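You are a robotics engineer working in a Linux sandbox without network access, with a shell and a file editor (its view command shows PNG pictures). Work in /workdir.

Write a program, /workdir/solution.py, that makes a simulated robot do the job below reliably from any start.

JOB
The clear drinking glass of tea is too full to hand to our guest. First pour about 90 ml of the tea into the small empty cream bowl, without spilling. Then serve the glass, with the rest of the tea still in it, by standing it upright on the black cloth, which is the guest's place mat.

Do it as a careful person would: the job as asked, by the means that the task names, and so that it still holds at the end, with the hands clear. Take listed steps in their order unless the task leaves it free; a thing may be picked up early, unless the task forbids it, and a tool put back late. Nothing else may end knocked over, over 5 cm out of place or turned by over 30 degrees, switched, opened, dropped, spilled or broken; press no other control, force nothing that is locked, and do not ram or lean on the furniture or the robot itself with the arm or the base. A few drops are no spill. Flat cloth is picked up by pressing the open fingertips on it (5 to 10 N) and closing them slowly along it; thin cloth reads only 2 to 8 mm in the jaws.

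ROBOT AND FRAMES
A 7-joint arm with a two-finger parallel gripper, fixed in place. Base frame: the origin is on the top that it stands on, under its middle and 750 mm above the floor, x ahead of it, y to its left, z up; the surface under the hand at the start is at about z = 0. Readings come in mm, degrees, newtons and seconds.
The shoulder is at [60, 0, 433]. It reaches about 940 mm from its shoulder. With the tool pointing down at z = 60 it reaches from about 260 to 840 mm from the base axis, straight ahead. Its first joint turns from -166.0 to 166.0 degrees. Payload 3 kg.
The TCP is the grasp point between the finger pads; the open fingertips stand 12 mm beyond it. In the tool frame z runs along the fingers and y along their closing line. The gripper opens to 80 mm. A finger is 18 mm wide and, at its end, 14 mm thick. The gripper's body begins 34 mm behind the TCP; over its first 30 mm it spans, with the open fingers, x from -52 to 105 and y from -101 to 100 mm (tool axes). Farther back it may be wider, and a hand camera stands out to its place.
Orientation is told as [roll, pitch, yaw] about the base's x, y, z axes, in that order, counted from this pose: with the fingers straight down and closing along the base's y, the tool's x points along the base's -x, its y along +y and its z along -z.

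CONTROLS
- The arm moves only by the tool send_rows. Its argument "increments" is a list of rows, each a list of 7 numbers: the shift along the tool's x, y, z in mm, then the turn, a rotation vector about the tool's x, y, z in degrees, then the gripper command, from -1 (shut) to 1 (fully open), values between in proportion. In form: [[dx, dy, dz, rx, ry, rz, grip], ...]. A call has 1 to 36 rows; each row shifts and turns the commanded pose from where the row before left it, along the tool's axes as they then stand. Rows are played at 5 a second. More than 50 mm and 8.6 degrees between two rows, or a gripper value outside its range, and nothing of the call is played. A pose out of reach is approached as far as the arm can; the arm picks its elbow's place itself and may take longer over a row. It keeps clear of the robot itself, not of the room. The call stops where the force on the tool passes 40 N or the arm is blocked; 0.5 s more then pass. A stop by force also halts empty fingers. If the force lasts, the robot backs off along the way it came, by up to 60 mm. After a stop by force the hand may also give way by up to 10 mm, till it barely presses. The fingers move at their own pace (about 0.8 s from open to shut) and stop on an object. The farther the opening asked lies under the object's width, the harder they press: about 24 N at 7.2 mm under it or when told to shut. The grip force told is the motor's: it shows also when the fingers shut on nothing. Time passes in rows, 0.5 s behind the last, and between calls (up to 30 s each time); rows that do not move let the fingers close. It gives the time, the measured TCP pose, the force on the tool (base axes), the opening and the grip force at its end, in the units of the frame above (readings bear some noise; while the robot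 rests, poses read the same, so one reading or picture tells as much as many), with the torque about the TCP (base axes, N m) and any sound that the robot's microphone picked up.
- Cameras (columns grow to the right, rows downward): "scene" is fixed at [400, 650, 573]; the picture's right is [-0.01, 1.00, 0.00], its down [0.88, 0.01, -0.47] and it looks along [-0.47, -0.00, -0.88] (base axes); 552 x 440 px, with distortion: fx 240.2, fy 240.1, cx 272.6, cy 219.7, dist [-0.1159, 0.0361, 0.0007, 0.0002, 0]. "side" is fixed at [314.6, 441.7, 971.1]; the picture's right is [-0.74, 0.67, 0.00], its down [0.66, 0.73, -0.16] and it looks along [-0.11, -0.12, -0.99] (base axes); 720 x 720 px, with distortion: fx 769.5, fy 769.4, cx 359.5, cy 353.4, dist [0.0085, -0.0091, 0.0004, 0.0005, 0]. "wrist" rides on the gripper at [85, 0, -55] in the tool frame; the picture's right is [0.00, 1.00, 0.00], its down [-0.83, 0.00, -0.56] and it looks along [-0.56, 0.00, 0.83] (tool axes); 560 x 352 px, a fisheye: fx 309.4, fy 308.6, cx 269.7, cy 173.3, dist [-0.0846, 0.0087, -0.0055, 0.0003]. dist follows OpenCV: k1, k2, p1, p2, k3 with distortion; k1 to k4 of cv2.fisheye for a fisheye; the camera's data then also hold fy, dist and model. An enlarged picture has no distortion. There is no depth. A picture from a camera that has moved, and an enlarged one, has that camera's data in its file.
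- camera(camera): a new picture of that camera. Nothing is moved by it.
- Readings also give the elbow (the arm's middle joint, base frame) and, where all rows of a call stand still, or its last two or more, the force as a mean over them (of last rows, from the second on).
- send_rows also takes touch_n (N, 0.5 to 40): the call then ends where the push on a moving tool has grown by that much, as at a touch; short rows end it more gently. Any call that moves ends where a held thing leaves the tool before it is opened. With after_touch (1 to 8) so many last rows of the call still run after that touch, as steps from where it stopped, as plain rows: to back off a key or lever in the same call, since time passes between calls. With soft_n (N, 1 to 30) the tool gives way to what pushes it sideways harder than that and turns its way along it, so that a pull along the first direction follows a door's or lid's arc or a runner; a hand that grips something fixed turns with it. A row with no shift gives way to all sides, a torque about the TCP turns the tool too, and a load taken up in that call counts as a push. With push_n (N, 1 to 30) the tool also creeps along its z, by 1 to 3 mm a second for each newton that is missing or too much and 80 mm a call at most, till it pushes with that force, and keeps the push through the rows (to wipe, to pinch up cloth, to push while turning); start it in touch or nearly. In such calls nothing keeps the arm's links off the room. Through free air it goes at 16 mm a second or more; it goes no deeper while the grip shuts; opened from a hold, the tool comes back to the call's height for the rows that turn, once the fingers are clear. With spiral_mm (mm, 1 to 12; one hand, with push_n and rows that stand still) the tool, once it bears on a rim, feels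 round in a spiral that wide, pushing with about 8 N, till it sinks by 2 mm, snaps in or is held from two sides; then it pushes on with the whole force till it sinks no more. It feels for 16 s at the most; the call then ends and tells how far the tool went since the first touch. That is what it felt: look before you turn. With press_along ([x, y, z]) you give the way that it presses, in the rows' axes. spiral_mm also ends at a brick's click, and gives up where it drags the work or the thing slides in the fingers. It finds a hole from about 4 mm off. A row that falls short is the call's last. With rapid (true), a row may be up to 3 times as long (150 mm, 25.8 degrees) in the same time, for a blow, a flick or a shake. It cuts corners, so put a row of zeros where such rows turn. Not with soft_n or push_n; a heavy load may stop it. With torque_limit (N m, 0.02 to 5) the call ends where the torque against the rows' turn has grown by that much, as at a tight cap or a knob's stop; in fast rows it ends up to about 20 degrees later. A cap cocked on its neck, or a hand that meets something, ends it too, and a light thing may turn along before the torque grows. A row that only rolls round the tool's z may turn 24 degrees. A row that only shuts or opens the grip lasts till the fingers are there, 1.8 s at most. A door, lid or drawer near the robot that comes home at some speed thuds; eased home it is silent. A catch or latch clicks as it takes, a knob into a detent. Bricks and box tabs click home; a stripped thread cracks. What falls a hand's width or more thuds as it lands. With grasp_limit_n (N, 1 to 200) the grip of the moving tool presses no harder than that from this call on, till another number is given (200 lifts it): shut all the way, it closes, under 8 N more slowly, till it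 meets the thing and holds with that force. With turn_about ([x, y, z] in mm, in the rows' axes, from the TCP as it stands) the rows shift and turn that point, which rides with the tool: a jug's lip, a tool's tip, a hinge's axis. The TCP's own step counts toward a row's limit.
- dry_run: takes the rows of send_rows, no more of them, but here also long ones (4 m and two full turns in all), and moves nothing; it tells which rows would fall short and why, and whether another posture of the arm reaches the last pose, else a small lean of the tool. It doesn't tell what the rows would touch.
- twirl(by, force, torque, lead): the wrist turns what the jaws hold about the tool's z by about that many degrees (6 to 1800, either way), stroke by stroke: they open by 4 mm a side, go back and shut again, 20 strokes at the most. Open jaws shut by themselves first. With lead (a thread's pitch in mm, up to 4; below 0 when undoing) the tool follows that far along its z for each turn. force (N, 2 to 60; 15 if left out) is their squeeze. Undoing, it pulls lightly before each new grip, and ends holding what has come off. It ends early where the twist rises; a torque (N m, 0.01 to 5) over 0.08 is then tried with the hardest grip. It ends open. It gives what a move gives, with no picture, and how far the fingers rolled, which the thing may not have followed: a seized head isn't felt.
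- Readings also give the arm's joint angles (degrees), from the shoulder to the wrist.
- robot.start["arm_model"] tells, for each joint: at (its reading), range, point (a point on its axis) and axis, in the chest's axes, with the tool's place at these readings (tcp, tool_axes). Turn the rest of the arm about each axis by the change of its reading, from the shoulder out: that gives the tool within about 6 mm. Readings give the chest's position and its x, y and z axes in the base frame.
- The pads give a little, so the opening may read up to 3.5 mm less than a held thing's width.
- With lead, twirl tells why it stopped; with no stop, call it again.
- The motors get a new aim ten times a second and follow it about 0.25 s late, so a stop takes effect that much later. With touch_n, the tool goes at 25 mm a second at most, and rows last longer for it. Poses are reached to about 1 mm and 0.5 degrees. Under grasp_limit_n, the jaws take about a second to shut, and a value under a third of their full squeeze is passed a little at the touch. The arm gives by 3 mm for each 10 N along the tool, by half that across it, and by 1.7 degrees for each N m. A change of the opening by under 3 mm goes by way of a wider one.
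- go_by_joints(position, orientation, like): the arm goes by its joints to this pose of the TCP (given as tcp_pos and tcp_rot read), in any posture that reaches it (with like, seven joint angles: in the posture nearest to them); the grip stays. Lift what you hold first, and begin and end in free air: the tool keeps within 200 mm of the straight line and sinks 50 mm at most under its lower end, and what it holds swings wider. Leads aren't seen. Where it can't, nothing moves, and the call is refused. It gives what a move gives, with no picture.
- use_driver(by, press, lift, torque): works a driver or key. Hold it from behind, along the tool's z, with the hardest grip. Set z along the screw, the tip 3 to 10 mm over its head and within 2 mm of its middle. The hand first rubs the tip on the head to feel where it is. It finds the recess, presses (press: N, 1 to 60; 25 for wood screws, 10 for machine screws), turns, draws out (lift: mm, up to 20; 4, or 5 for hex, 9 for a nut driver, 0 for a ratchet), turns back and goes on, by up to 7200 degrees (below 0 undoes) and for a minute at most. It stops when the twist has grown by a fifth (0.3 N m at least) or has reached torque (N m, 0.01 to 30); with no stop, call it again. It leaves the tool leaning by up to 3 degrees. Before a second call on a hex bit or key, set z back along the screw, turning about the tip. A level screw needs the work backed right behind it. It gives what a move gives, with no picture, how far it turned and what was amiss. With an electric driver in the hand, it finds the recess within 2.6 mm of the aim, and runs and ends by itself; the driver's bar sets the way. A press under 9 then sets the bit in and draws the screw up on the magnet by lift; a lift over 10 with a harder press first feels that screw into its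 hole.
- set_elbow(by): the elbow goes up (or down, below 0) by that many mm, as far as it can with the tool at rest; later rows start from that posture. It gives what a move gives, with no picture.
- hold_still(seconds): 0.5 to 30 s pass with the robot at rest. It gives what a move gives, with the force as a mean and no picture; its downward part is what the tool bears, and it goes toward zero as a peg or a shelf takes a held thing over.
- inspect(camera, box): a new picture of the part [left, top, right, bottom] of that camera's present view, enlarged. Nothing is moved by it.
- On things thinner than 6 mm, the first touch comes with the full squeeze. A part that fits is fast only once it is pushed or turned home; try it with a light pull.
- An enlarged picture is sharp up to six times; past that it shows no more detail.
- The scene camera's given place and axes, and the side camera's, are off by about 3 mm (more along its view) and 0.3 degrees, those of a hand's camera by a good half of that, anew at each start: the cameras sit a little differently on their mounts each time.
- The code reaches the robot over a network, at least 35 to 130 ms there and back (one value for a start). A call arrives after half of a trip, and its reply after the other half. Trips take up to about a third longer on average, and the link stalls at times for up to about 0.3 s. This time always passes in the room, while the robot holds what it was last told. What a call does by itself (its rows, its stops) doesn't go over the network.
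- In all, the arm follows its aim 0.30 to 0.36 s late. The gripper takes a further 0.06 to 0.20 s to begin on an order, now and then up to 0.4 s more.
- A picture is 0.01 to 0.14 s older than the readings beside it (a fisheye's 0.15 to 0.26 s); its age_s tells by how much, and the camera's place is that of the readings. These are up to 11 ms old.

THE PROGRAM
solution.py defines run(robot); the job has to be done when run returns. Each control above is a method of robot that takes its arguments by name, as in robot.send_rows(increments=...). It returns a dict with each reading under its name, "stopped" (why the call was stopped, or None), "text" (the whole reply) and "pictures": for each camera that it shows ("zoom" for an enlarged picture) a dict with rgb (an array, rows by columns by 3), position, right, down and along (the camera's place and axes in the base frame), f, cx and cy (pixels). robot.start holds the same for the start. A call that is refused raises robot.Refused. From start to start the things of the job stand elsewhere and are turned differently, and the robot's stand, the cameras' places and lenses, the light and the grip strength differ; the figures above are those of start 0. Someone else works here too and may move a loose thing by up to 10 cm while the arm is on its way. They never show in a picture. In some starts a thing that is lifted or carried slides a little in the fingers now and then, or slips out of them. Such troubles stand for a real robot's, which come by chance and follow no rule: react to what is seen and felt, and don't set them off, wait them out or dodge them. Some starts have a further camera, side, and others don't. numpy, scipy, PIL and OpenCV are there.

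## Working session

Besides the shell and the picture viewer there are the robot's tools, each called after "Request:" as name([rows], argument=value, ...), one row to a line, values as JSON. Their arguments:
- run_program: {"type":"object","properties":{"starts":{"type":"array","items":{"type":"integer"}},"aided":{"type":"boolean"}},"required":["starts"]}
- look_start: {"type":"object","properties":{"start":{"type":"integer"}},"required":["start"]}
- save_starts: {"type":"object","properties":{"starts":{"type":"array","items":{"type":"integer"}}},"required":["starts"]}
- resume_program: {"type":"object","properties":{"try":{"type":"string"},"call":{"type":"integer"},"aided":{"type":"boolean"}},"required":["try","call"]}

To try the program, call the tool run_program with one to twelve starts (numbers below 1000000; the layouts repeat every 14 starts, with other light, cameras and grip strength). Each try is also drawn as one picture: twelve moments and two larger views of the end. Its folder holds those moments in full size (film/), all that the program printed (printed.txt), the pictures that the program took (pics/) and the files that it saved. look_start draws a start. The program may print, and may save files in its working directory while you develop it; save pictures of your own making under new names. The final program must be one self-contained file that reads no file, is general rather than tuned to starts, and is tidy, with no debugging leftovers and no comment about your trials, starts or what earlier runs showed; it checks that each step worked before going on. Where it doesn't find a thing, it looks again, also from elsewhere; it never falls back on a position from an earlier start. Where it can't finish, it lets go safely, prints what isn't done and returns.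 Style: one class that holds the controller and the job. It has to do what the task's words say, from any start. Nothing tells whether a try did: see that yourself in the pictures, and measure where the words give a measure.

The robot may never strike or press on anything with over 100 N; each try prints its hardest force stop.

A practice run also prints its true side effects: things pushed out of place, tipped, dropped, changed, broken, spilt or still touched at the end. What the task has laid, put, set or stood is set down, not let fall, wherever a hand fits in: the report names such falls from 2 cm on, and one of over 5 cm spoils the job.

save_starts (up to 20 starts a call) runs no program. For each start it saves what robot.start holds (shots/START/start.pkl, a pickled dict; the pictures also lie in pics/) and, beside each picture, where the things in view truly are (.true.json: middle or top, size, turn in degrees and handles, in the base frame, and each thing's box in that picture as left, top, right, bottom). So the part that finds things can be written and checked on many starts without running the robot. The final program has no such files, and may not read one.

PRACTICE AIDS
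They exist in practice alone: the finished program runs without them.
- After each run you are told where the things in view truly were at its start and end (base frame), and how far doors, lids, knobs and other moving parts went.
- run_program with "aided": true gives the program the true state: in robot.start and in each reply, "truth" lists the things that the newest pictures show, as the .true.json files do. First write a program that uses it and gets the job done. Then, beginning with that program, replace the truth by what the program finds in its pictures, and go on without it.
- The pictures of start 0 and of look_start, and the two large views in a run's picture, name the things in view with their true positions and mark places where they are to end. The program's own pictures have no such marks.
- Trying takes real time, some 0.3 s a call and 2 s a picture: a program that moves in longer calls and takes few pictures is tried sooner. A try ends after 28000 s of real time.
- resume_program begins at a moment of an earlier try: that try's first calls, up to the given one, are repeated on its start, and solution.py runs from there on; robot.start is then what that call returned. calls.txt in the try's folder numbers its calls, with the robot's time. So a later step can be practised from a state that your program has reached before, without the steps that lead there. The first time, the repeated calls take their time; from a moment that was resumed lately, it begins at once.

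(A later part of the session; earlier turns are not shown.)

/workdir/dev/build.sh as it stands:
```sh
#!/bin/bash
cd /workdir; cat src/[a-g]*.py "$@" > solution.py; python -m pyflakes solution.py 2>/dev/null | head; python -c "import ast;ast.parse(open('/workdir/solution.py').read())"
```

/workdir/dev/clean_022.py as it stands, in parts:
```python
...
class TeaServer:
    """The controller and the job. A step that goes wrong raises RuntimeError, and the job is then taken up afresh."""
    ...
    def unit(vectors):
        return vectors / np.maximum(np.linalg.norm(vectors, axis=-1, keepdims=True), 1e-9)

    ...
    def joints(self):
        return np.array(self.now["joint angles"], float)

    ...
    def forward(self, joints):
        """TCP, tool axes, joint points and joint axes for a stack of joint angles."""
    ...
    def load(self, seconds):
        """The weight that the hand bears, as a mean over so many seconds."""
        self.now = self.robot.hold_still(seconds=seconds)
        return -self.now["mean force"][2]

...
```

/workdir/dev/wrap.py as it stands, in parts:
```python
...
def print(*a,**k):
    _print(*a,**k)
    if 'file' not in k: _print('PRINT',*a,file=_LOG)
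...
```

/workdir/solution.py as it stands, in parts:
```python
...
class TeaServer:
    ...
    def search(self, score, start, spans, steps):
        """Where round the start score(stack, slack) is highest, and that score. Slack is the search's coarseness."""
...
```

Request:
save_starts(starts=[2135,2149,2163,2177,2191,2205,2219,2233,2247,2261,2275,2289,2303,2317,2331,2345,2359,2373,2387,2401])

```text
shots/2135: start.pkl, pics/000_scene.true.json, pics/000_wrist.true.json, pics/000_side.true.json
shots/2149: start.pkl, pics/000_scene.true.json, pics/000_wrist.true.json, pics/000_side.true.json
shots/2163: start.pkl, pics/000_scene.true.json, pics/000_wrist.true.json, pics/000_side.true.json
shots/2177: start.pkl, pics/000_scene.true.json, pics/000_wrist.true.json, pics/000_side.true.json
shots/2191: start.pkl, pics/000_scene.true.json, pics/000_wrist.true.json, pics/000_side.true.json
shots/2205: start.pkl, pics/000_scene.true.json, pics/000_wrist.true.json, pics/000_side.true.json
shots/2219: start.pkl, pics/000_scene.true.json, pics/000_wrist.true.json, pics/000_side.true.json
shots/2233: start.pkl, pics/000_scene.true.json, pics/000_wrist.true.json, pics/000_side.true.json
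shots/2247: start.pkl, pics/000_scene.true.json, pics/000_wrist.true.json, pics/000_side.true.json
shots/2261: start.pkl, pics/000_scene.true.json, pics/000_wrist.true.json, pics/000_side.true.json
shots/2275: start.pkl, pics/000_scene.true.json, pics/000_wrist.true.json, pics/000_side.true.json
shots/2289: start.pkl, pics/000_scene.true.json, pics/000_wrist.true.json, pics/000_side.true.json
shots/2303: start.pkl, pics/000_scene.true.json, pics/000_wrist.true.json, pics/000_side.true.json
shots/2317: start.pkl, pics/000_scene.true.json, pics/000_wrist.true.json, pics/000_side.true.json
shots/2331: start.pkl, pics/000_scene.true.json, pics/000_wrist.true.json, pics/000_side.true.json
shots/2345: start.pkl, pics/000_scene.true.json, pics/000_wrist.true.json, pics/000_side.true.json
shots/2359: start.pkl, pics/000_scene.true.json, pics/000_wrist.true.json, pics/000_side.true.json
shots/2373: start.pkl, pics/000_scene.true.json, pics/000_wrist.true.json, pics/000_side.true.json
shots/2387: start.pkl, pics/000_scene.true.json, pics/000_wrist.true.json, pics/000_side.true.json
shots/2401: start.pkl, pics/000_scene.true.json, pics/000_wrist.true.json, pics/000_side.true.json
```

Request:
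save_starts(starts=[2137,2151,2165,2179,2193,2207,2139,2153,2167,2181,2195,2209,2138,2152,2166,2180,2194,2133,2147,2161])

```text
shots/2137: start.pkl, pics/000_scene.true.json, pics/000_wrist.true.json, pics/000_side.true.json
shots/2151: start.pkl, pics/000_scene.true.json, pics/000_wrist.true.json, pics/000_side.true.json
shots/2165: start.pkl, pics/000_scene.true.json, pics/000_wrist.true.json, pics/000_side.true.json
shots/2179: start.pkl, pics/000_scene.true.json, pics/000_wrist.true.json, pics/000_side.true.json
shots/2193: start.pkl, pics/000_scene.true.json, pics/000_wrist.true.json, pics/000_side.true.json
shots/2207: start.pkl, pics/000_scene.true.json, pics/000_wrist.true.json, pics/000_side.true.json
shots/2139: start.pkl, pics/000_scene.true.json, pics/000_wrist.true.json, pics/000_side.true.json
shots/2153: start.pkl, pics/000_scene.true.json, pics/000_wrist.true.json, pics/000_side.true.json
shots/2167: start.pkl, pics/000_scene.true.json, pics/000_wrist.true.json, pics/000_side.true.json
shots/2181: start.pkl, pics/000_scene.true.json, pics/000_wrist.true.json, pics/000_side.true.json
shots/2195: start.pkl, pics/000_scene.true.json, pics/000_wrist.true.json, pics/000_side.true.json
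shots/2209: start.pkl, pics/000_scene.true.json, pics/000_wrist.true.json, pics/000_side.true.json
shots/2138: start.pkl, pics/000_scene.true.json, pics/000_wrist.true.json, pics/000_side.true.json
shots/2152: start.pkl, pics/000_scene.true.json, pics/000_wrist.true.json, pics/000_side.true.json
shots/2166: start.pkl, pics/000_scene.true.json, pics/000_wrist.true.json, pics/000_side.true.json
shots/2180: start.pkl, pics/000_scene.true.json, pics/000_wrist.true.json, pics/000_side.true.json
shots/2194: start.pkl, pics/000_scene.true.json, pics/000_wrist.true.json, pics/000_side.true.json
shots/2133: start.pkl, pics/000_scene.true.json, pics/000_wrist.true.json, pics/000_side.true.json
shots/2147: start.pkl, pics/000_scene.true.json, pics/000_wrist.true.json, pics/000_side.true.json
shots/2161: start.pkl, pics/000_scene.true.json, pics/000_wrist.true.json, pics/000_side.true.json
```

```bash
cd /workdir && cat > dev/hook.py <<'E'
import pickle,sys,glob,numpy as np
import importlib.util
spec=importlib.util.spec_from_file_location('sol','/workdir/dev/clean_022.py'); sol=importlib.util.module_from_spec(spec); spec.loader.exec_module(sol)
class R: pass
rows=[]
for p in glob.glob('/workdir/shots/*/start.pkl'):
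    s=int(p.split('/')[-2]); r=R(); r.start=pickle.load(open(p,'rb')); t=sol.TeaServer(r)
    e,w=t.forward(t.joints())[2][3:5,:2]; a=t.unit(w-e); o=np.array(t.POST[:2])-e
    rows.append((round(a[0]*o[1]-a[1]*o[0]),round(a@o),s,np.round(r.start['tcp_pos']).astype(int).tolist(),np.round(t.joints()).astype(int).tolist()))
for r in sorted(rows)[:16]: print(r)
print(len(rows))
E
python dev/hook.py
```

```text
(-143, -270, 2001, [219, -406, 308], [-68, -8, 0, 148, 0, 40, -68])
(-128, -313, 83, [267, -441, 324], [-64, -2, 0, 138, 0, 44, -65])
(-62, -221, 55, [305, -292, 346], [-50, -22, 0, 156, 0, 47, -50])
(-19, -217, 13, [337, -237, 336], [-41, -24, 0, 159, 0, 45, -41])
(35, 271, 1407, [-89, 324, 277], [48, -49, 75, 158, 60, 57, 73])
(86, -312, 97, [467, -133, 278], [-18, -5, 0, 151, 0, 34, -18])
(105, 84, 2275, [-199, 502, 288], [132, 14, -15, 123, 5, 43, 114])
(113, 103, 9, [-184, 489, 299], [130, 10, -13, 127, 3, 43, 114])
(115, 165, 2083, [-158, 458, 364], [56, -4, 59, 132, 4, 51, 112])
(119, 93, 2247, [-182, 527, 343], [128, 11, -14, 118, 4, 51, 112])
(119, 160, 23, [-174, 452, 339], [114, 0, 3, 133, 0, 47, 117])
(121, 174, 25, [-143, 405, 290], [106, -3, 10, 146, 1, 37, 116])
(123, 159, 50, [-95, 453, 347], [50, -10, 59, 138, 12, 48, 100])
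(123, 184, 38, [-70, 409, 325], [63, -15, 45, 148, 16, 44, 96])
(124, 162, 2401, [-142, 413, 281], [103, -1, 13, 144, 0, 36, 116])
(125, 164, 32, [-46, 394, 286], [52, -15, 55, 153, 21, 38, 90])
141
```

Request:
run_program(starts=[1407,2275,2401,2001], aided=false)

```text
start 1407: the program ran to its end; ended at 213 s after 101 calls; force stops 0; side effects: none; picture: runs/034_start1407/film.png
truly, at the start (base frame, mm): brush water glass middle [306.0, 675.0, 46.0], turned 47.0 degrees; brush bowl middle [306.0, 399.0, 23.0], turned -139.0 degrees; work cloth middle [86.0, 535.0, 1.0]; rosy sticker pack middle [-161.0, 388.0, 39.0], turned 0.0 degrees; landscape sticker pack middle [-168.0, 386.0, 38.0], turned 0.0 degrees; pebble sticker pack middle [-162.0, 370.0, 33.0], turned 0.0 degrees; checked sticker pack middle [-174.0, 330.0, 27.0], turned 0.0 degrees; bunny sticker pack middle [-188.0, 353.0, 34.0], turned 0.0 degrees; posy sticker pack middle [-187.0, 334.0, 28.0], turned 0.0 degrees; star sticker book middle [-179.0, 336.0, 25.0], turned 0.0 degrees; thank-you sticker pack middle [-203.0, 372.0, 38.0], turned 0.0 degrees; rosebud sticker pack middle [-190.0, 326.0, 27.0], turned 0.0 degrees; sprig sticker pack middle [-194.0, 330.0, 26.0], turned 0.0 degrees; tulip sticker pack middle [-194.0, 324.0, 26.0], turned 0.0 degrees; bunny sticker book middle [-179.0, 392.0, 29.0], turned 0.0 degrees; flower sticker pack middle [-209.0, 369.0, 36.0], turned 0.0 degrees
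truly, at the end (base frame, mm): brush water glass middle [120.0, 559.0, 47.0], turned 30.0 degrees; brush bowl middle [306.0, 399.0, 23.0], turned -139.0 degrees; work cloth middle [86.0, 535.0, 1.0]; pen case lid middle [-46.0, 535.0, 22.0], turned to -0.0 degrees (shut 0.0, open 115.0); pen case middle [-46.0, 535.0, 7.0], turned 45.0 degrees; rosy sticker pack middle [-161.0, 388.0, 39.0], turned 0.0 degrees; landscape sticker pack middle [-168.0, 386.0, 38.0], turned 0.0 degrees; pebble sticker pack middle [-162.0, 370.0, 33.0], turned 0.0 degrees; bunny sticker book middle [-179.0, 392.0, 29.0], turned 0.0 degrees; vine sticker pack middle [-189.0, 406.0, 35.0], turned 0.0 degrees; narrow dotted washi tape middle [-205.0, 490.0, 63.0], turned 76.0 degrees; wash washi tape middle [-215.0, 481.0, 73.0], turned -123.0 degrees; memo flag pack middle [-154.0, 471.0, 1.0], turned -26.0 degrees; mini glue bottle middle [-138.0, 538.0, 11.0], turned -21.0 degrees; bunny sticker pack middle [-188.0, 353.0, 34.0], turned 0.0 degrees; checked sticker pack middle [-174.0, 330.0, 27.0], turned 0.0 degrees
truly, parts that move: pen case lid turns from 0 (shut) to 115 (open) degrees: -0 at the start, -0 to -0 on the way, -0 at the end; resin lamp switch slides from 0 (shut) to 12 (open) mm: 0 at the start, 0 to 0 on the way, 0 at the end; resin lamp drawer slides from 0 (shut) to 105 (open) mm: 0 at the start, 0 to 0 on the way, 0 at the end
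Setback: the hand was stopped in row 12: the held thing left the tool; the commanded pose is now the measured one.
Done: about 81 ml are in the bowl, and the glass stands on the cloth.

start 2275: the program ran to its end; ended at 121 s after 60 calls; force stops 0; side effects: none; picture: runs/034_start2275/film.png
truly, at the start (base frame, mm): brush water glass middle [306.0, 675.0, 46.0], turned 47.0 degrees; brush bowl middle [305.0, 399.0, 23.0], turned -139.0 degrees; work cloth middle [86.0, 535.0, 1.0]; blossom washi tape middle [-235.0, 485.0, 83.0], turned 53.0 degrees; wide garden washi tape middle [-223.0, 578.0, 88.0], turned 25.0 degrees; wash washi tape middle [-215.0, 481.0, 73.0], turned -123.0 degrees; glitter washi tape middle [-226.0, 466.0, 69.0], turned -23.0 degrees; dahlia washi tape middle [-265.0, 505.0, 73.0], turned 71.0 degrees; narrow dotted washi tape middle [-205.0, 490.0, 63.0], turned 76.0 degrees; wide cloud washi tape middle [-194.0, 601.0, 79.0], turned 63.0 degrees; wide heart washi tape middle [-244.0, 573.0, 72.0], turned 42.0 degrees; wide leaf washi tape middle [-211.0, 516.0, 57.0], turned 55.0 degrees; berry washi tape middle [-244.0, 537.0, 62.0], turned 50.0 degrees; wave washi tape middle [-258.0, 504.0, 63.0], turned 71.0 degrees; wide candy washi tape middle [-280.0, 554.0, 76.0], turned 27.0 degrees; lavender washi tape middle [-265.0, 472.0, 65.0], turned -15.0 degrees
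truly, at the end (base frame, mm): brush water glass middle [160.0, 540.0, 47.0], turned 52.0 degrees; brush bowl middle [305.0, 399.0, 23.0], turned -139.0 degrees; work cloth middle [86.0, 535.0, 1.0]; pen case lid middle [-46.0, 535.0, 22.0], turned to -0.0 degrees (shut 0.0, open 115.0); pen case middle [-46.0, 535.0, 7.0], turned 45.0 degrees; rosy sticker pack middle [-161.0, 388.0, 39.0], turned 0.0 degrees; landscape sticker pack middle [-168.0, 386.0, 38.0], turned 0.0 degrees; pebble sticker pack middle [-162.0, 370.0, 33.0], turned 0.0 degrees; bunny sticker book middle [-179.0, 392.0, 29.0], turned 0.0 degrees; vine sticker pack middle [-189.0, 406.0, 35.0], turned 0.0 degrees; narrow dotted washi tape middle [-205.0, 490.0, 63.0], turned 76.0 degrees; wash washi tape middle [-215.0, 481.0, 73.0], turned -123.0 degrees; memo flag pack middle [-154.0, 471.0, 1.0], turned -26.0 degrees; mini glue bottle middle [-138.0, 538.0, 11.0], turned -21.0 degrees; eraser middle [-113.0, 579.0, 7.0], turned 63.0 degrees; bunny sticker pack middle [-188.0, 353.0, 34.0], turned 0.0 degrees
truly, parts that move: pen case lid turns from 0 (shut) to 115 (open) degrees: -0 at the start, -0 to -0 on the way, -0 at the end; resin lamp switch slides from 0 (shut) to 12 (open) mm: 0 at the start, 0 to 0 on the way, 0 at the end; resin lamp drawer slides from 0 (shut) to 105 (open) mm: 0 at the start, 0 to 0 on the way, 0 at the end
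Done: about 87 ml are in the bowl, and the glass stands on the cloth.

start 2401: the program ran to its end; ended at 122 s after 60 calls; force stops 0; side effects: none; picture: runs/034_start2401/film.png
truly, at the start (base frame, mm): brush water glass middle [306.0, 675.0, 46.0], turned 47.0 degrees; brush bowl middle [306.0, 399.0, 23.0], turned -139.0 degrees; work cloth middle [86.0, 535.0, 1.0]; blossom washi tape middle [-234.0, 485.0, 83.0], turned 53.0 degrees; wash washi tape middle [-215.0, 481.0, 73.0], turned -123.0 degrees; glitter washi tape middle [-226.0, 466.0, 69.0], turned -23.0 degrees; narrow dotted washi tape middle [-205.0, 490.0, 63.0], turned 76.0 degrees; rosy sticker pack middle [-161.0, 388.0, 39.0], turned 0.0 degrees; landscape sticker pack middle [-168.0, 386.0, 38.0], turned 0.0 degrees; vine sticker pack middle [-189.0, 406.0, 35.0], turned 0.0 degrees; dot sticker pack middle [-202.0, 406.0, 37.0], turned 0.0 degrees; pebble sticker pack middle [-162.0, 370.0, 33.0], turned 0.0 degrees; thank-you sticker pack middle [-203.0, 372.0, 38.0], turned 0.0 degrees; lavender washi tape middle [-265.0, 472.0, 65.0], turned -15.0 degrees; dot sticker pack middle [-205.0, 401.0, 34.0], turned 0.0 degrees; wide leaf washi tape middle [-211.0, 517.0, 57.0], turned 55.0 degrees
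truly, at the end (base frame, mm): brush water glass middle [141.0, 556.0, 47.0], turned 63.0 degrees; brush bowl middle [306.0, 399.0, 23.0], turned -139.0 degrees; work cloth middle [86.0, 535.0, 1.0]; pen case lid middle [-46.0, 535.0, 22.0], turned to -0.0 degrees (shut 0.0, open 115.0); pen case middle [-46.0, 535.0, 7.0], turned 45.0 degrees; rosy sticker pack middle [-161.0, 388.0, 39.0], turned 0.0 degrees; landscape sticker pack middle [-168.0, 386.0, 38.0], turned 0.0 degrees; pebble sticker pack middle [-162.0, 370.0, 33.0], turned 0.0 degrees; vine sticker pack middle [-189.0, 406.0, 35.0], turned 0.0 degrees; narrow dotted washi tape middle [-205.0, 490.0, 63.0], turned 76.0 degrees; memo flag pack middle [-154.0, 471.0, 1.0], turned -26.0 degrees; wash washi tape middle [-215.0, 481.0, 73.0], turned -123.0 degrees; mini glue bottle middle [-138.0, 538.0, 11.0], turned -21.0 degrees; eraser middle [-113.0, 579.0, 7.0], turned 63.0 degrees; checked sticker pack middle [-174.0, 330.0, 27.0], turned 0.0 degrees; bunny sticker pack middle [-188.0, 353.0, 34.0], turned 0.0 degrees
truly, parts that move: pen case lid turns from 0 (shut) to 115 (open) degrees: -0 at the start, -0 to -0 on the way, -0 at the end; resin lamp switch slides from 0 (shut) to 12 (open) mm: 0 at the start, 0 to 0 on the way, 0 at the end; resin lamp drawer slides from 0 (shut) to 105 (open) mm: 0 at the start, 0 to 0 on the way, 0 at the end
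Done: about 88 ml are in the bowl, and the glass stands on the cloth.

start 2001: the program ran to its end; ended at 124 s after 60 calls; force stops 0; side effects: none; picture: runs/034_start2001/film.png
truly, at the start (base frame, mm): brush water glass middle [825.0, -412.0, 46.0], turned -78.0 degrees; brush bowl middle [448.0, -491.0, 23.0], turned 146.0 degrees; work cloth middle [500.0, -121.0, 1.0]
truly, at the end (base frame, mm): brush water glass middle [479.0, -121.0, 47.0], turned -36.0 degrees; brush bowl middle [448.0, -491.0, 23.0], turned 146.0 degrees; work cloth middle [500.0, -121.0, 1.0]; pen case lid middle [500.0, 11.0, 22.0], turned to -0.0 degrees (shut 0.0, open 115.0); pen case middle [500.0, 11.0, 7.0], turned -45.0 degrees; rosy sticker pack middle [353.0, 125.0, 39.0], turned -90.0 degrees; pebble sticker pack middle [335.0, 127.0, 33.0], turned -90.0 degrees; landscape sticker pack middle [351.0, 133.0, 38.0], turned -90.0 degrees; checked sticker pack middle [294.0, 139.0, 27.0], turned -90.0 degrees; toadstool sticker book middle [318.0, 144.0, 26.0], turned -90.0 degrees; memo flag pack middle [435.0, 118.0, 1.0], turned -116.0 degrees; vine sticker pack middle [370.0, 154.0, 35.0], turned -90.0 degrees; star sticker book middle [301.0, 144.0, 25.0], turned -90.0 degrees; eraser middle [543.0, 78.0, 7.0], turned -27.0 degrees; bunny sticker pack middle [318.0, 153.0, 34.0], turned -90.0 degrees; mini glue bottle middle [503.0, 103.0, 11.0], turned -111.0 degrees
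truly, parts that move: resin lamp switch slides from 0 (shut) to 12 (open) mm: 0 at the start, 0 to 0 on the way, 0 at the end; resin lamp drawer slides from 0 (shut) to 105 (open) mm: 0 at the start, 0 to 0 on the way, 0 at the end; pen case lid turns from 0 (shut) to 115 (open) degrees: -0 at the start, -0 to -0 on the way, -0 at the end
Done: about 89 ml are in the bowl, and the glass stands on the cloth.
```

```bash
cd /workdir && grep -v "on_cloth\|fit_glass\|look_for" runs/034_start1407/log.txt | cut -c1-200 | sed -n '14,100p'
```

```text
[25 126s] send_7 t58.3  [300.8, 668.9, 46.5] q [73, 63, 4, 95, -145, 58, -16] F [-0.8, -1.6, 0.0] w 79.9 0.1 
[26 137s] send_1 t60.1  [301.6, 669.4, 46.6] q [73, 63, 4, 95, -145, 58, -16] F [-1.6, -0.27, 0.3] w 74.4 20.1 
    #27 fit_hold -> ([45.5, 0.0, -0.9, -13.7], 0.96) 
[28 152s] send_11 t64.2  [299.5, 667.6, 115.6] q [73, 52, 3, 103, -144, 57, -17] F [-0.1, 0.3, -4.4] w 74.4 19.6 
    #29 fit_hold -> ([45.5, 0.0, -1.0, -13.4], 0.99) 
[30 178s] hold_ t76.1  [299.4, 667.6, 115.6] q [73, 52, 3, 103, -144, 57, -17] F [0.09, -0.01, -4.5] w 74.4 20.4 
    #30 load -> 4.50  ml 190.6
    #31 fit_hold -> ([45.5, -0.0, -0.9, -13.4], 0.99) 
    #31 fit_level -> (62.69, 0.88)  ml 190.3
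    #31 gauge -> 190.30 
    #31 brim_tilt -> 39.28 
    #31 plan_pour -> (0.41, -11.38, [80.9, 47.0, 19.2, 120.9, -75.3, 93.6, -9.5]) 
[32 201s] send_13 t80.9 stopped in row 12: the held thing left the tool; the command [192.5, 492.0, 117.1] q [80, 47, 16, 120, -92, 87, -15] F [-0.5, -0.4, -1.3] w 0.0 10.8 
PRINT Setback: the hand was stopped in row 12: the held thing left the tool; the commanded pose is now the measured one.
[33 213s] send_1 t82.5  [192.8, 492.1, 116.7] q [80, 47, 16, 120, -92, 87, -15] F [-0.1, -0.5, 0.9] w 79.9 0.0 
[34 216s] send_2 t83.7  [186.4, 491.4, 116.5] q [81, 47, 16, 120, -91, 88, -15] F [0.9, 0.0, -0.2] w 79.9 0.2 
[35 219s] send_9 t86.3  [142.9, 488.7, 117.0] q [84, 48, 18, 119, -87, 91, -14] F [-0.2, -0.2, 0.3] w 79.9 0.0 
[36 223s] send_9 t88.9  [53.0, 483.9, 260.0] q [81, 24, 31, 127, -70, 87, -27] F [-0.6, 0.9, 0.8] w 79.9 0.0 
    #44 fit_bowl -> ([305.2, 401.6], 1.00) 
[45 252s] go_by t96.2  [215.0, 368.5, 400.1] q [65, -24, 2, 148, 1, 56, -1] F [0.0, 0.3, 0.1] w 79.9 0.1 
    #52 fit_bowl -> ([307.2, 402.0], 0.99) 
    #52 plan_postures [(2.1, 49), (2.8, 44), (3.6, 39), (8.9, 54)] [82.5, 6.0, 7.1, 150.0, -127.4, 48.8, -21.4]
[53 289s] go_by t109.2  [138.8, 482.2, 259.9] q [81, 6, 8, 150, -128, 49, -21] F [0.1, 0.4, 0.3] w 79.9 0.1 
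    #54 fit_mount -> ([88.1, -0.8, -56.5], 0.89) 
[56 298s] send_8 t112.5  [196.8, 543.6, 140.0] q [80, 36, 6, 134, -142, 70, -9] F [-0.1, -0.8, 0.2] w 79.9 0.0 
[58 308s] send_18 t118.0  [196.7, 544.0, 47.5] q [81, 52, 5, 124, -143, 76, -6] F [-0.6, 0.6, -1.4] w 79.9 0.1 
[60 322s] send_8 t120.6  [212.8, 562.8, 47.1] q [80, 53, 4, 121, -145, 73, -7] F [-0.1, 0.3, -0.4] w 79.9 0.0 
[62 334s] send_7 t123.1  [227.6, 579.5, 47.7] q [79, 54, 4, 118, -146, 71, -7] F [-0.8, -1.0, -0.4] w 79.9 0.2 
[63 341s] send_1 t124.9  [227.4, 579.9, 47.7] q [79, 54, 4, 118, -146, 71, -8] F [-0.24, -0.07, 0.06] w 75.4 19.9 
    #64 fit_hold -> ([45.7, 0.6, -1.4, -13.5], 0.98) 
[65 355s] send_11 t129.2  [225.2, 578.5, 115.4] q [78, 43, 4, 125, -145, 68, -9] F [-0.1, 0.0, -4.9] w 75.4 20.2 
    #66 fit_hold -> ([45.6, 0.5, -1.5, -13.9], 0.98) 
[67 377s] hold_ t141.1  [225.1, 578.6, 115.5] q [78, 43, 4, 125, -145, 68, -9] F [-0.01, 0.03, -4.46] w 75.4 20.0 
    #67 load -> 4.46  ml 186.5
    #68 fit_hold -> ([45.6, 0.6, -1.4, -13.9], 0.98) 
    #68 fit_level -> (62.70, 0.87)  ml 190.3
    #68 gauge -> 190.34 
    #68 brim_tilt -> 39.27 
    #68 plan_pour -> (0.41, -11.60, [81.3, 46.7, 18.1, 120.6, -75.1, 92.4, -10.2]) 
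[69 393s] send_13 t146.8  [173.8, 452.8, 115.5] q [81, 46, 17, 122, -84, 90, -12] F [-0.4, -0.6, -4.0] w 75.4 19.5 
[70 395s] send_3 t148.1  [166.1, 432.3, 116.2] q [81, 47, 18, 120, -75, 93, -10] F [0.2, 0.6, -4.8] w 75.4 19.3 
    #71 fit_hold -> ([45.5, 0.3, -1.4, -13.9], 0.95) 
[72 410s] send_7 t151.8  [177.4, 429.2, 130.2] q [66, 33, 23, 132, -75, 67, -17] F [-0.7, 0.6, -4.3] w 75.4 20.4 
    #73 fit_hold -> ([45.6, 0.3, -1.4, -13.5], 0.94) 
    #73 fit_bowl -> ([306.6, 398.5], 1.00) 
[74 428s] send_5 t154.9  [208.5, 419.4, 114.2] q [64, 34, 21, 132, -80, 64, -16] F [-0.5, 0.1, -5.5] w 75.4 20.1 
    #75 fit_hold -> ([45.7, 0.4, -1.3, -13.4], 0.96) 
    #75 fit_bowl -> ([306.1, 398.4], 1.00) 
[76 446s] send_6 t158.6  [230.8, 414.7, 114.3] q [63, 34, 19, 133, -82, 64, -16] F [0.9, -0.3, -4.6] w 75.4 19.9 
    #77 fit_hold -> ([45.7, 0.4, -1.3, -13.4], 0.93) 
    #77 brim_tilt -> 57.41 
[78 474s] send_12 t163.4  [230.2, 414.9, 115.1] q [63, 34, 19, 133, -82, 63, -17] F [-0.3, 0.5, -3.8] w 75.3 20.0 
[79 479s] send_5 t165.2  [176.4, 425.9, 130.1] q [67, 32, 23, 132, -75, 67, -17] F [0.0, -0.5, -3.9] w 75.3 20.3 
[80 482s] send_7 t167.3  [166.0, 428.4, 116.3] q [81, 47, 18, 121, -75, 93, -10] F [0.1, 0.1, -3.1] w 75.3 19.7 
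    #81 fit_hold -> ([45.4, 0.3, -1.6, -14.2], 0.90) 
[82 504s] hold_ t179.6  [166.1, 428.3, 116.3] q [81, 47, 18, 121, -75, 93, -10] F [0.0, -0.12, -3.62] w 75.3 20.1 
    #82 load -> 3.62  ml 100.9
    #83 fit_hold -> ([45.4, 0.3, -1.6, -14.2], 0.94) 
    #83 fit_level -> (41.20, 0.93)  ml 109.3
    #83 gauge -> 109.34 
    #86 plan_serving -> (0.85, [119.9, 560.0], 63.88) 
[87 531s] send_2 t186.2  [161.5, 440.2, 116.1] q [82, 46, 18, 123, -81, 91, -11] F [-0.6, 0.3, -2.6] w 75.3 19.9 
[88 540s] send_17 t190.4  [116.1, 551.8, 116.1] q [85, 40, 7, 135, -152, 72, -7] F [-0.2, -0.8, -3.5] w 75.3 20.3 
    #89 fit_hold -> ([45.5, 0.5, -1.4, -14.4], 0.96) 
[90 551s] send_9 t195.0  [115.5, 551.8, 68.3] q [85, 48, 6, 130, -153, 76, -6] F [-0.1, 0.2, -3.9] w 75.3 20.2 
    #91 fit_hold -> ([45.2, 0.5, -1.6, -14.6], 0.93) 
[92 569s] send_18 t200.0 stopped in row 14: the force on the tool changed by as much  [115.7, 550.9, 47.9] q [85, 51, 6, 128, -153, 76, -5] F [-1.2, -0.9, -2.5] w 75.3 20.3 
    #93 fit_hold -> ([45.2, 0.5, -1.5, -14.6], 0.83) 
[94 581s] send_1 t203.2  [115.8, 550.9, 48.0] q [85, 51, 6, 128, -153, 76, -5] F [-0.8, 0.2, 0.1] w 79.9 0.1 
[95 584s] send_2 t204.4  [113.3, 546.2, 48.0] q [85, 51, 6, 128, -153, 77, -5] F [-0.1, 0.6, -0.6] w 79.9 0.0 
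[96 592s] send_9 t207.0  [93.8, 506.4, 47.9] q [87, 50, 8, 135, -151, 83, -3] F [-0.2, 0.3, 0.2] w 79.9 0.1 
[97 598s] send_12 t210.2  [54.4, 425.1, 259.2] q [84, -3, 17, 162, -134, 49, -16] F [0.5, 0.4, 0.2] w 79.9 0.1 
PRINT Done: about 81 ml are in the bowl, and the glass stands on the cloth.
```

View /workdir/runs/034_start1407/film.png

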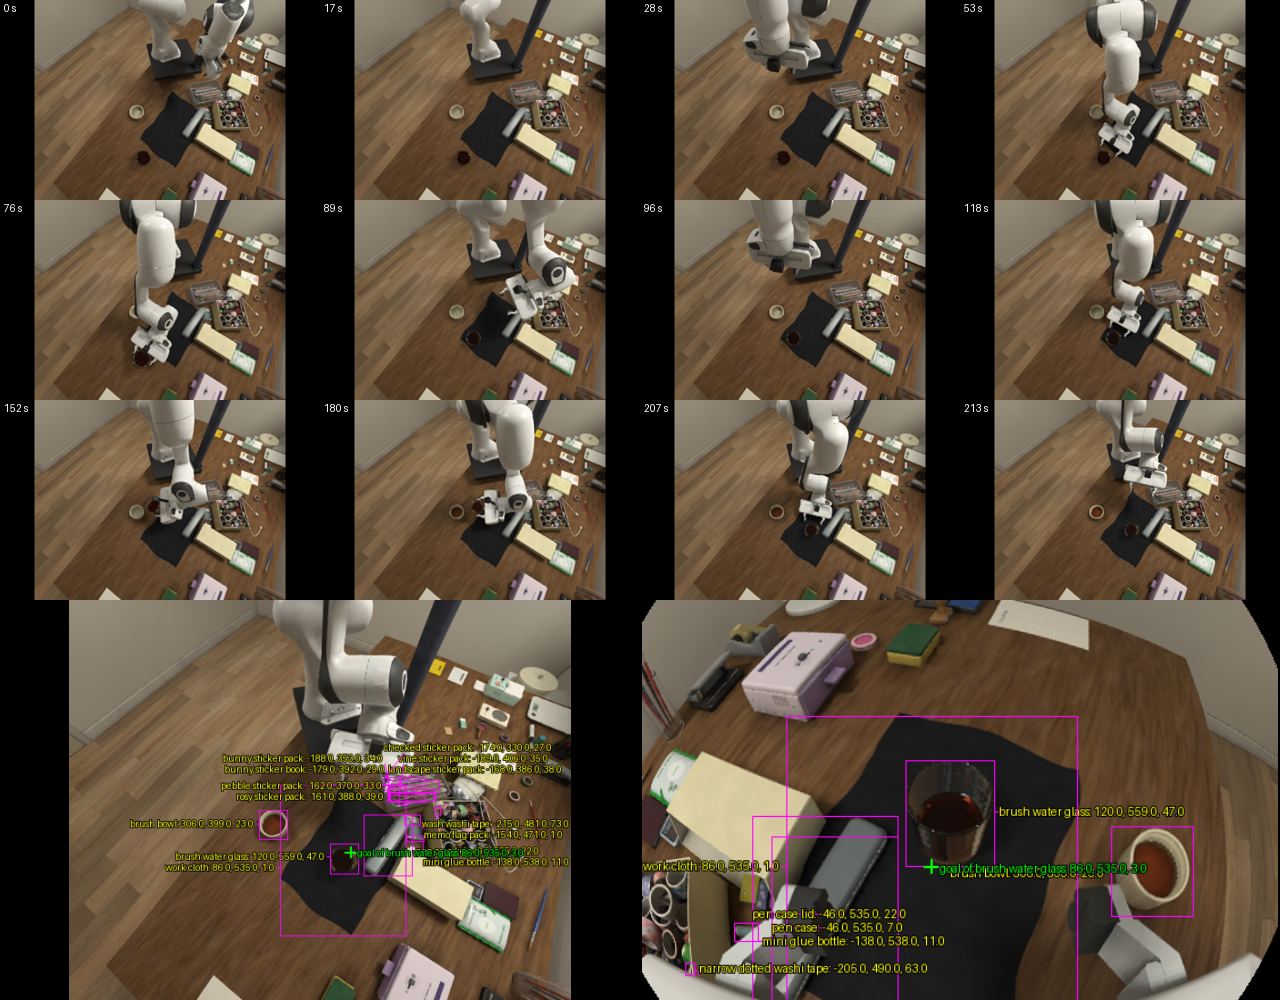

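```bash
cd /workdir && python - <<'E'
import glob,re,numpy as np
rows=[]
for d in sorted(glob.glob('runs/0*')):
    try: src=open(d+'/solution.py').read(); pr=open(d+'/printed.txt').read()
    except Exception: continue
    m=re.search(r'TILT_STEP, OVERTILT = ([\d.]+), ([\d.]+)',src); a=re.search(r'Done: about (\d+) ml',pr)
    if m and a: rows.append((m.group(2),d[5:],int(a.group(1))))
for k in sorted({r[0] for r in rows}):
    v=[r[2] for r in rows if r[0]==k]; print(k,len(v),np.mean(v).round(1),np.std(v).round(1),sorted(v))
print([(r[1],int(r[1].split('start')[1])%14,r[2]) for r in rows if r[0]=='7.1'])
E
```

```text
6.9 14 88.3 4.0 [83, 85, 85, 85, 86, 86, 87, 88, 88, 88, 90, 93, 94, 98]
7.1 25 88.4 4.3 [81, 82, 83, 83, 86, 86, 86, 86, 86, 87, 87, 88, 88, 88, 89, 89, 89, 89, 89, 90, 94, 95, 95, 96, 98]
7.3 10 90.9 6.0 [82, 83, 86, 86, 91, 93, 94, 96, 99, 99]
7.5 16 88.2 8.0 [75, 77, 78, 80, 82, 85, 86, 88, 89, 93, 94, 95, 95, 95, 96, 104]
[('019_start146', 6, 94), ('019_start153', 13, 83), ('020_start151', 11, 96), ('020_start155', 1, 95), ('020_start158', 4, 83), ('021_start153', 13, 98), ('021_start155', 1, 88), ('021_start158', 4, 89), ('022_start1400', 0, 86), ('022_start1401', 1, 82), ('022_start1402', 2, 88), ('022_start1403', 3, 89), ('022_start1404', 4, 86), ('022_start1405', 5, 95), ('022_start1406', 6, 86), ('022_start1408', 8, 86), ('022_start1409', 9, 89), ('022_start1410', 10, 86), ('022_start1411', 11, 87), ('027_start2014', 12, 90), ('027_start2051', 7, 89), ('034_start1407', 7, 81), ('034_start2001', 13, 89), ('034_start2275', 7, 87), ('034_start2401', 7, 88)]
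```

```bash
cd /workdir && dev/build.sh && cp solution.py dev/clean_035.py && rm -rf src_v6 && cp -r src src_v6 && grep -n "open(\|pickle\|truth\|print(" solution.py; awk 'length>120' solution.py | wc -l; wc -l solution.py; tail -4 solution.py
```

```text
1042:                print(f"Setback while letting go: {setback}.")
1141:                print(f"Done: about {self.poured:.0f} ml are in the bowl, and the glass stands on the cloth.")
1144:                print(f"Setback: {setback}.")
1147:                    print("The glass cannot be set down safely, so the hand keeps hold of it.")
1149:        print(f"Not done: about {self.poured:.0f} of {self.PORTION:.0f} ml are poured; the glass is not served.")
0
1153 solution.py


def run(robot):
    TeaServer(robot).do_job()
```

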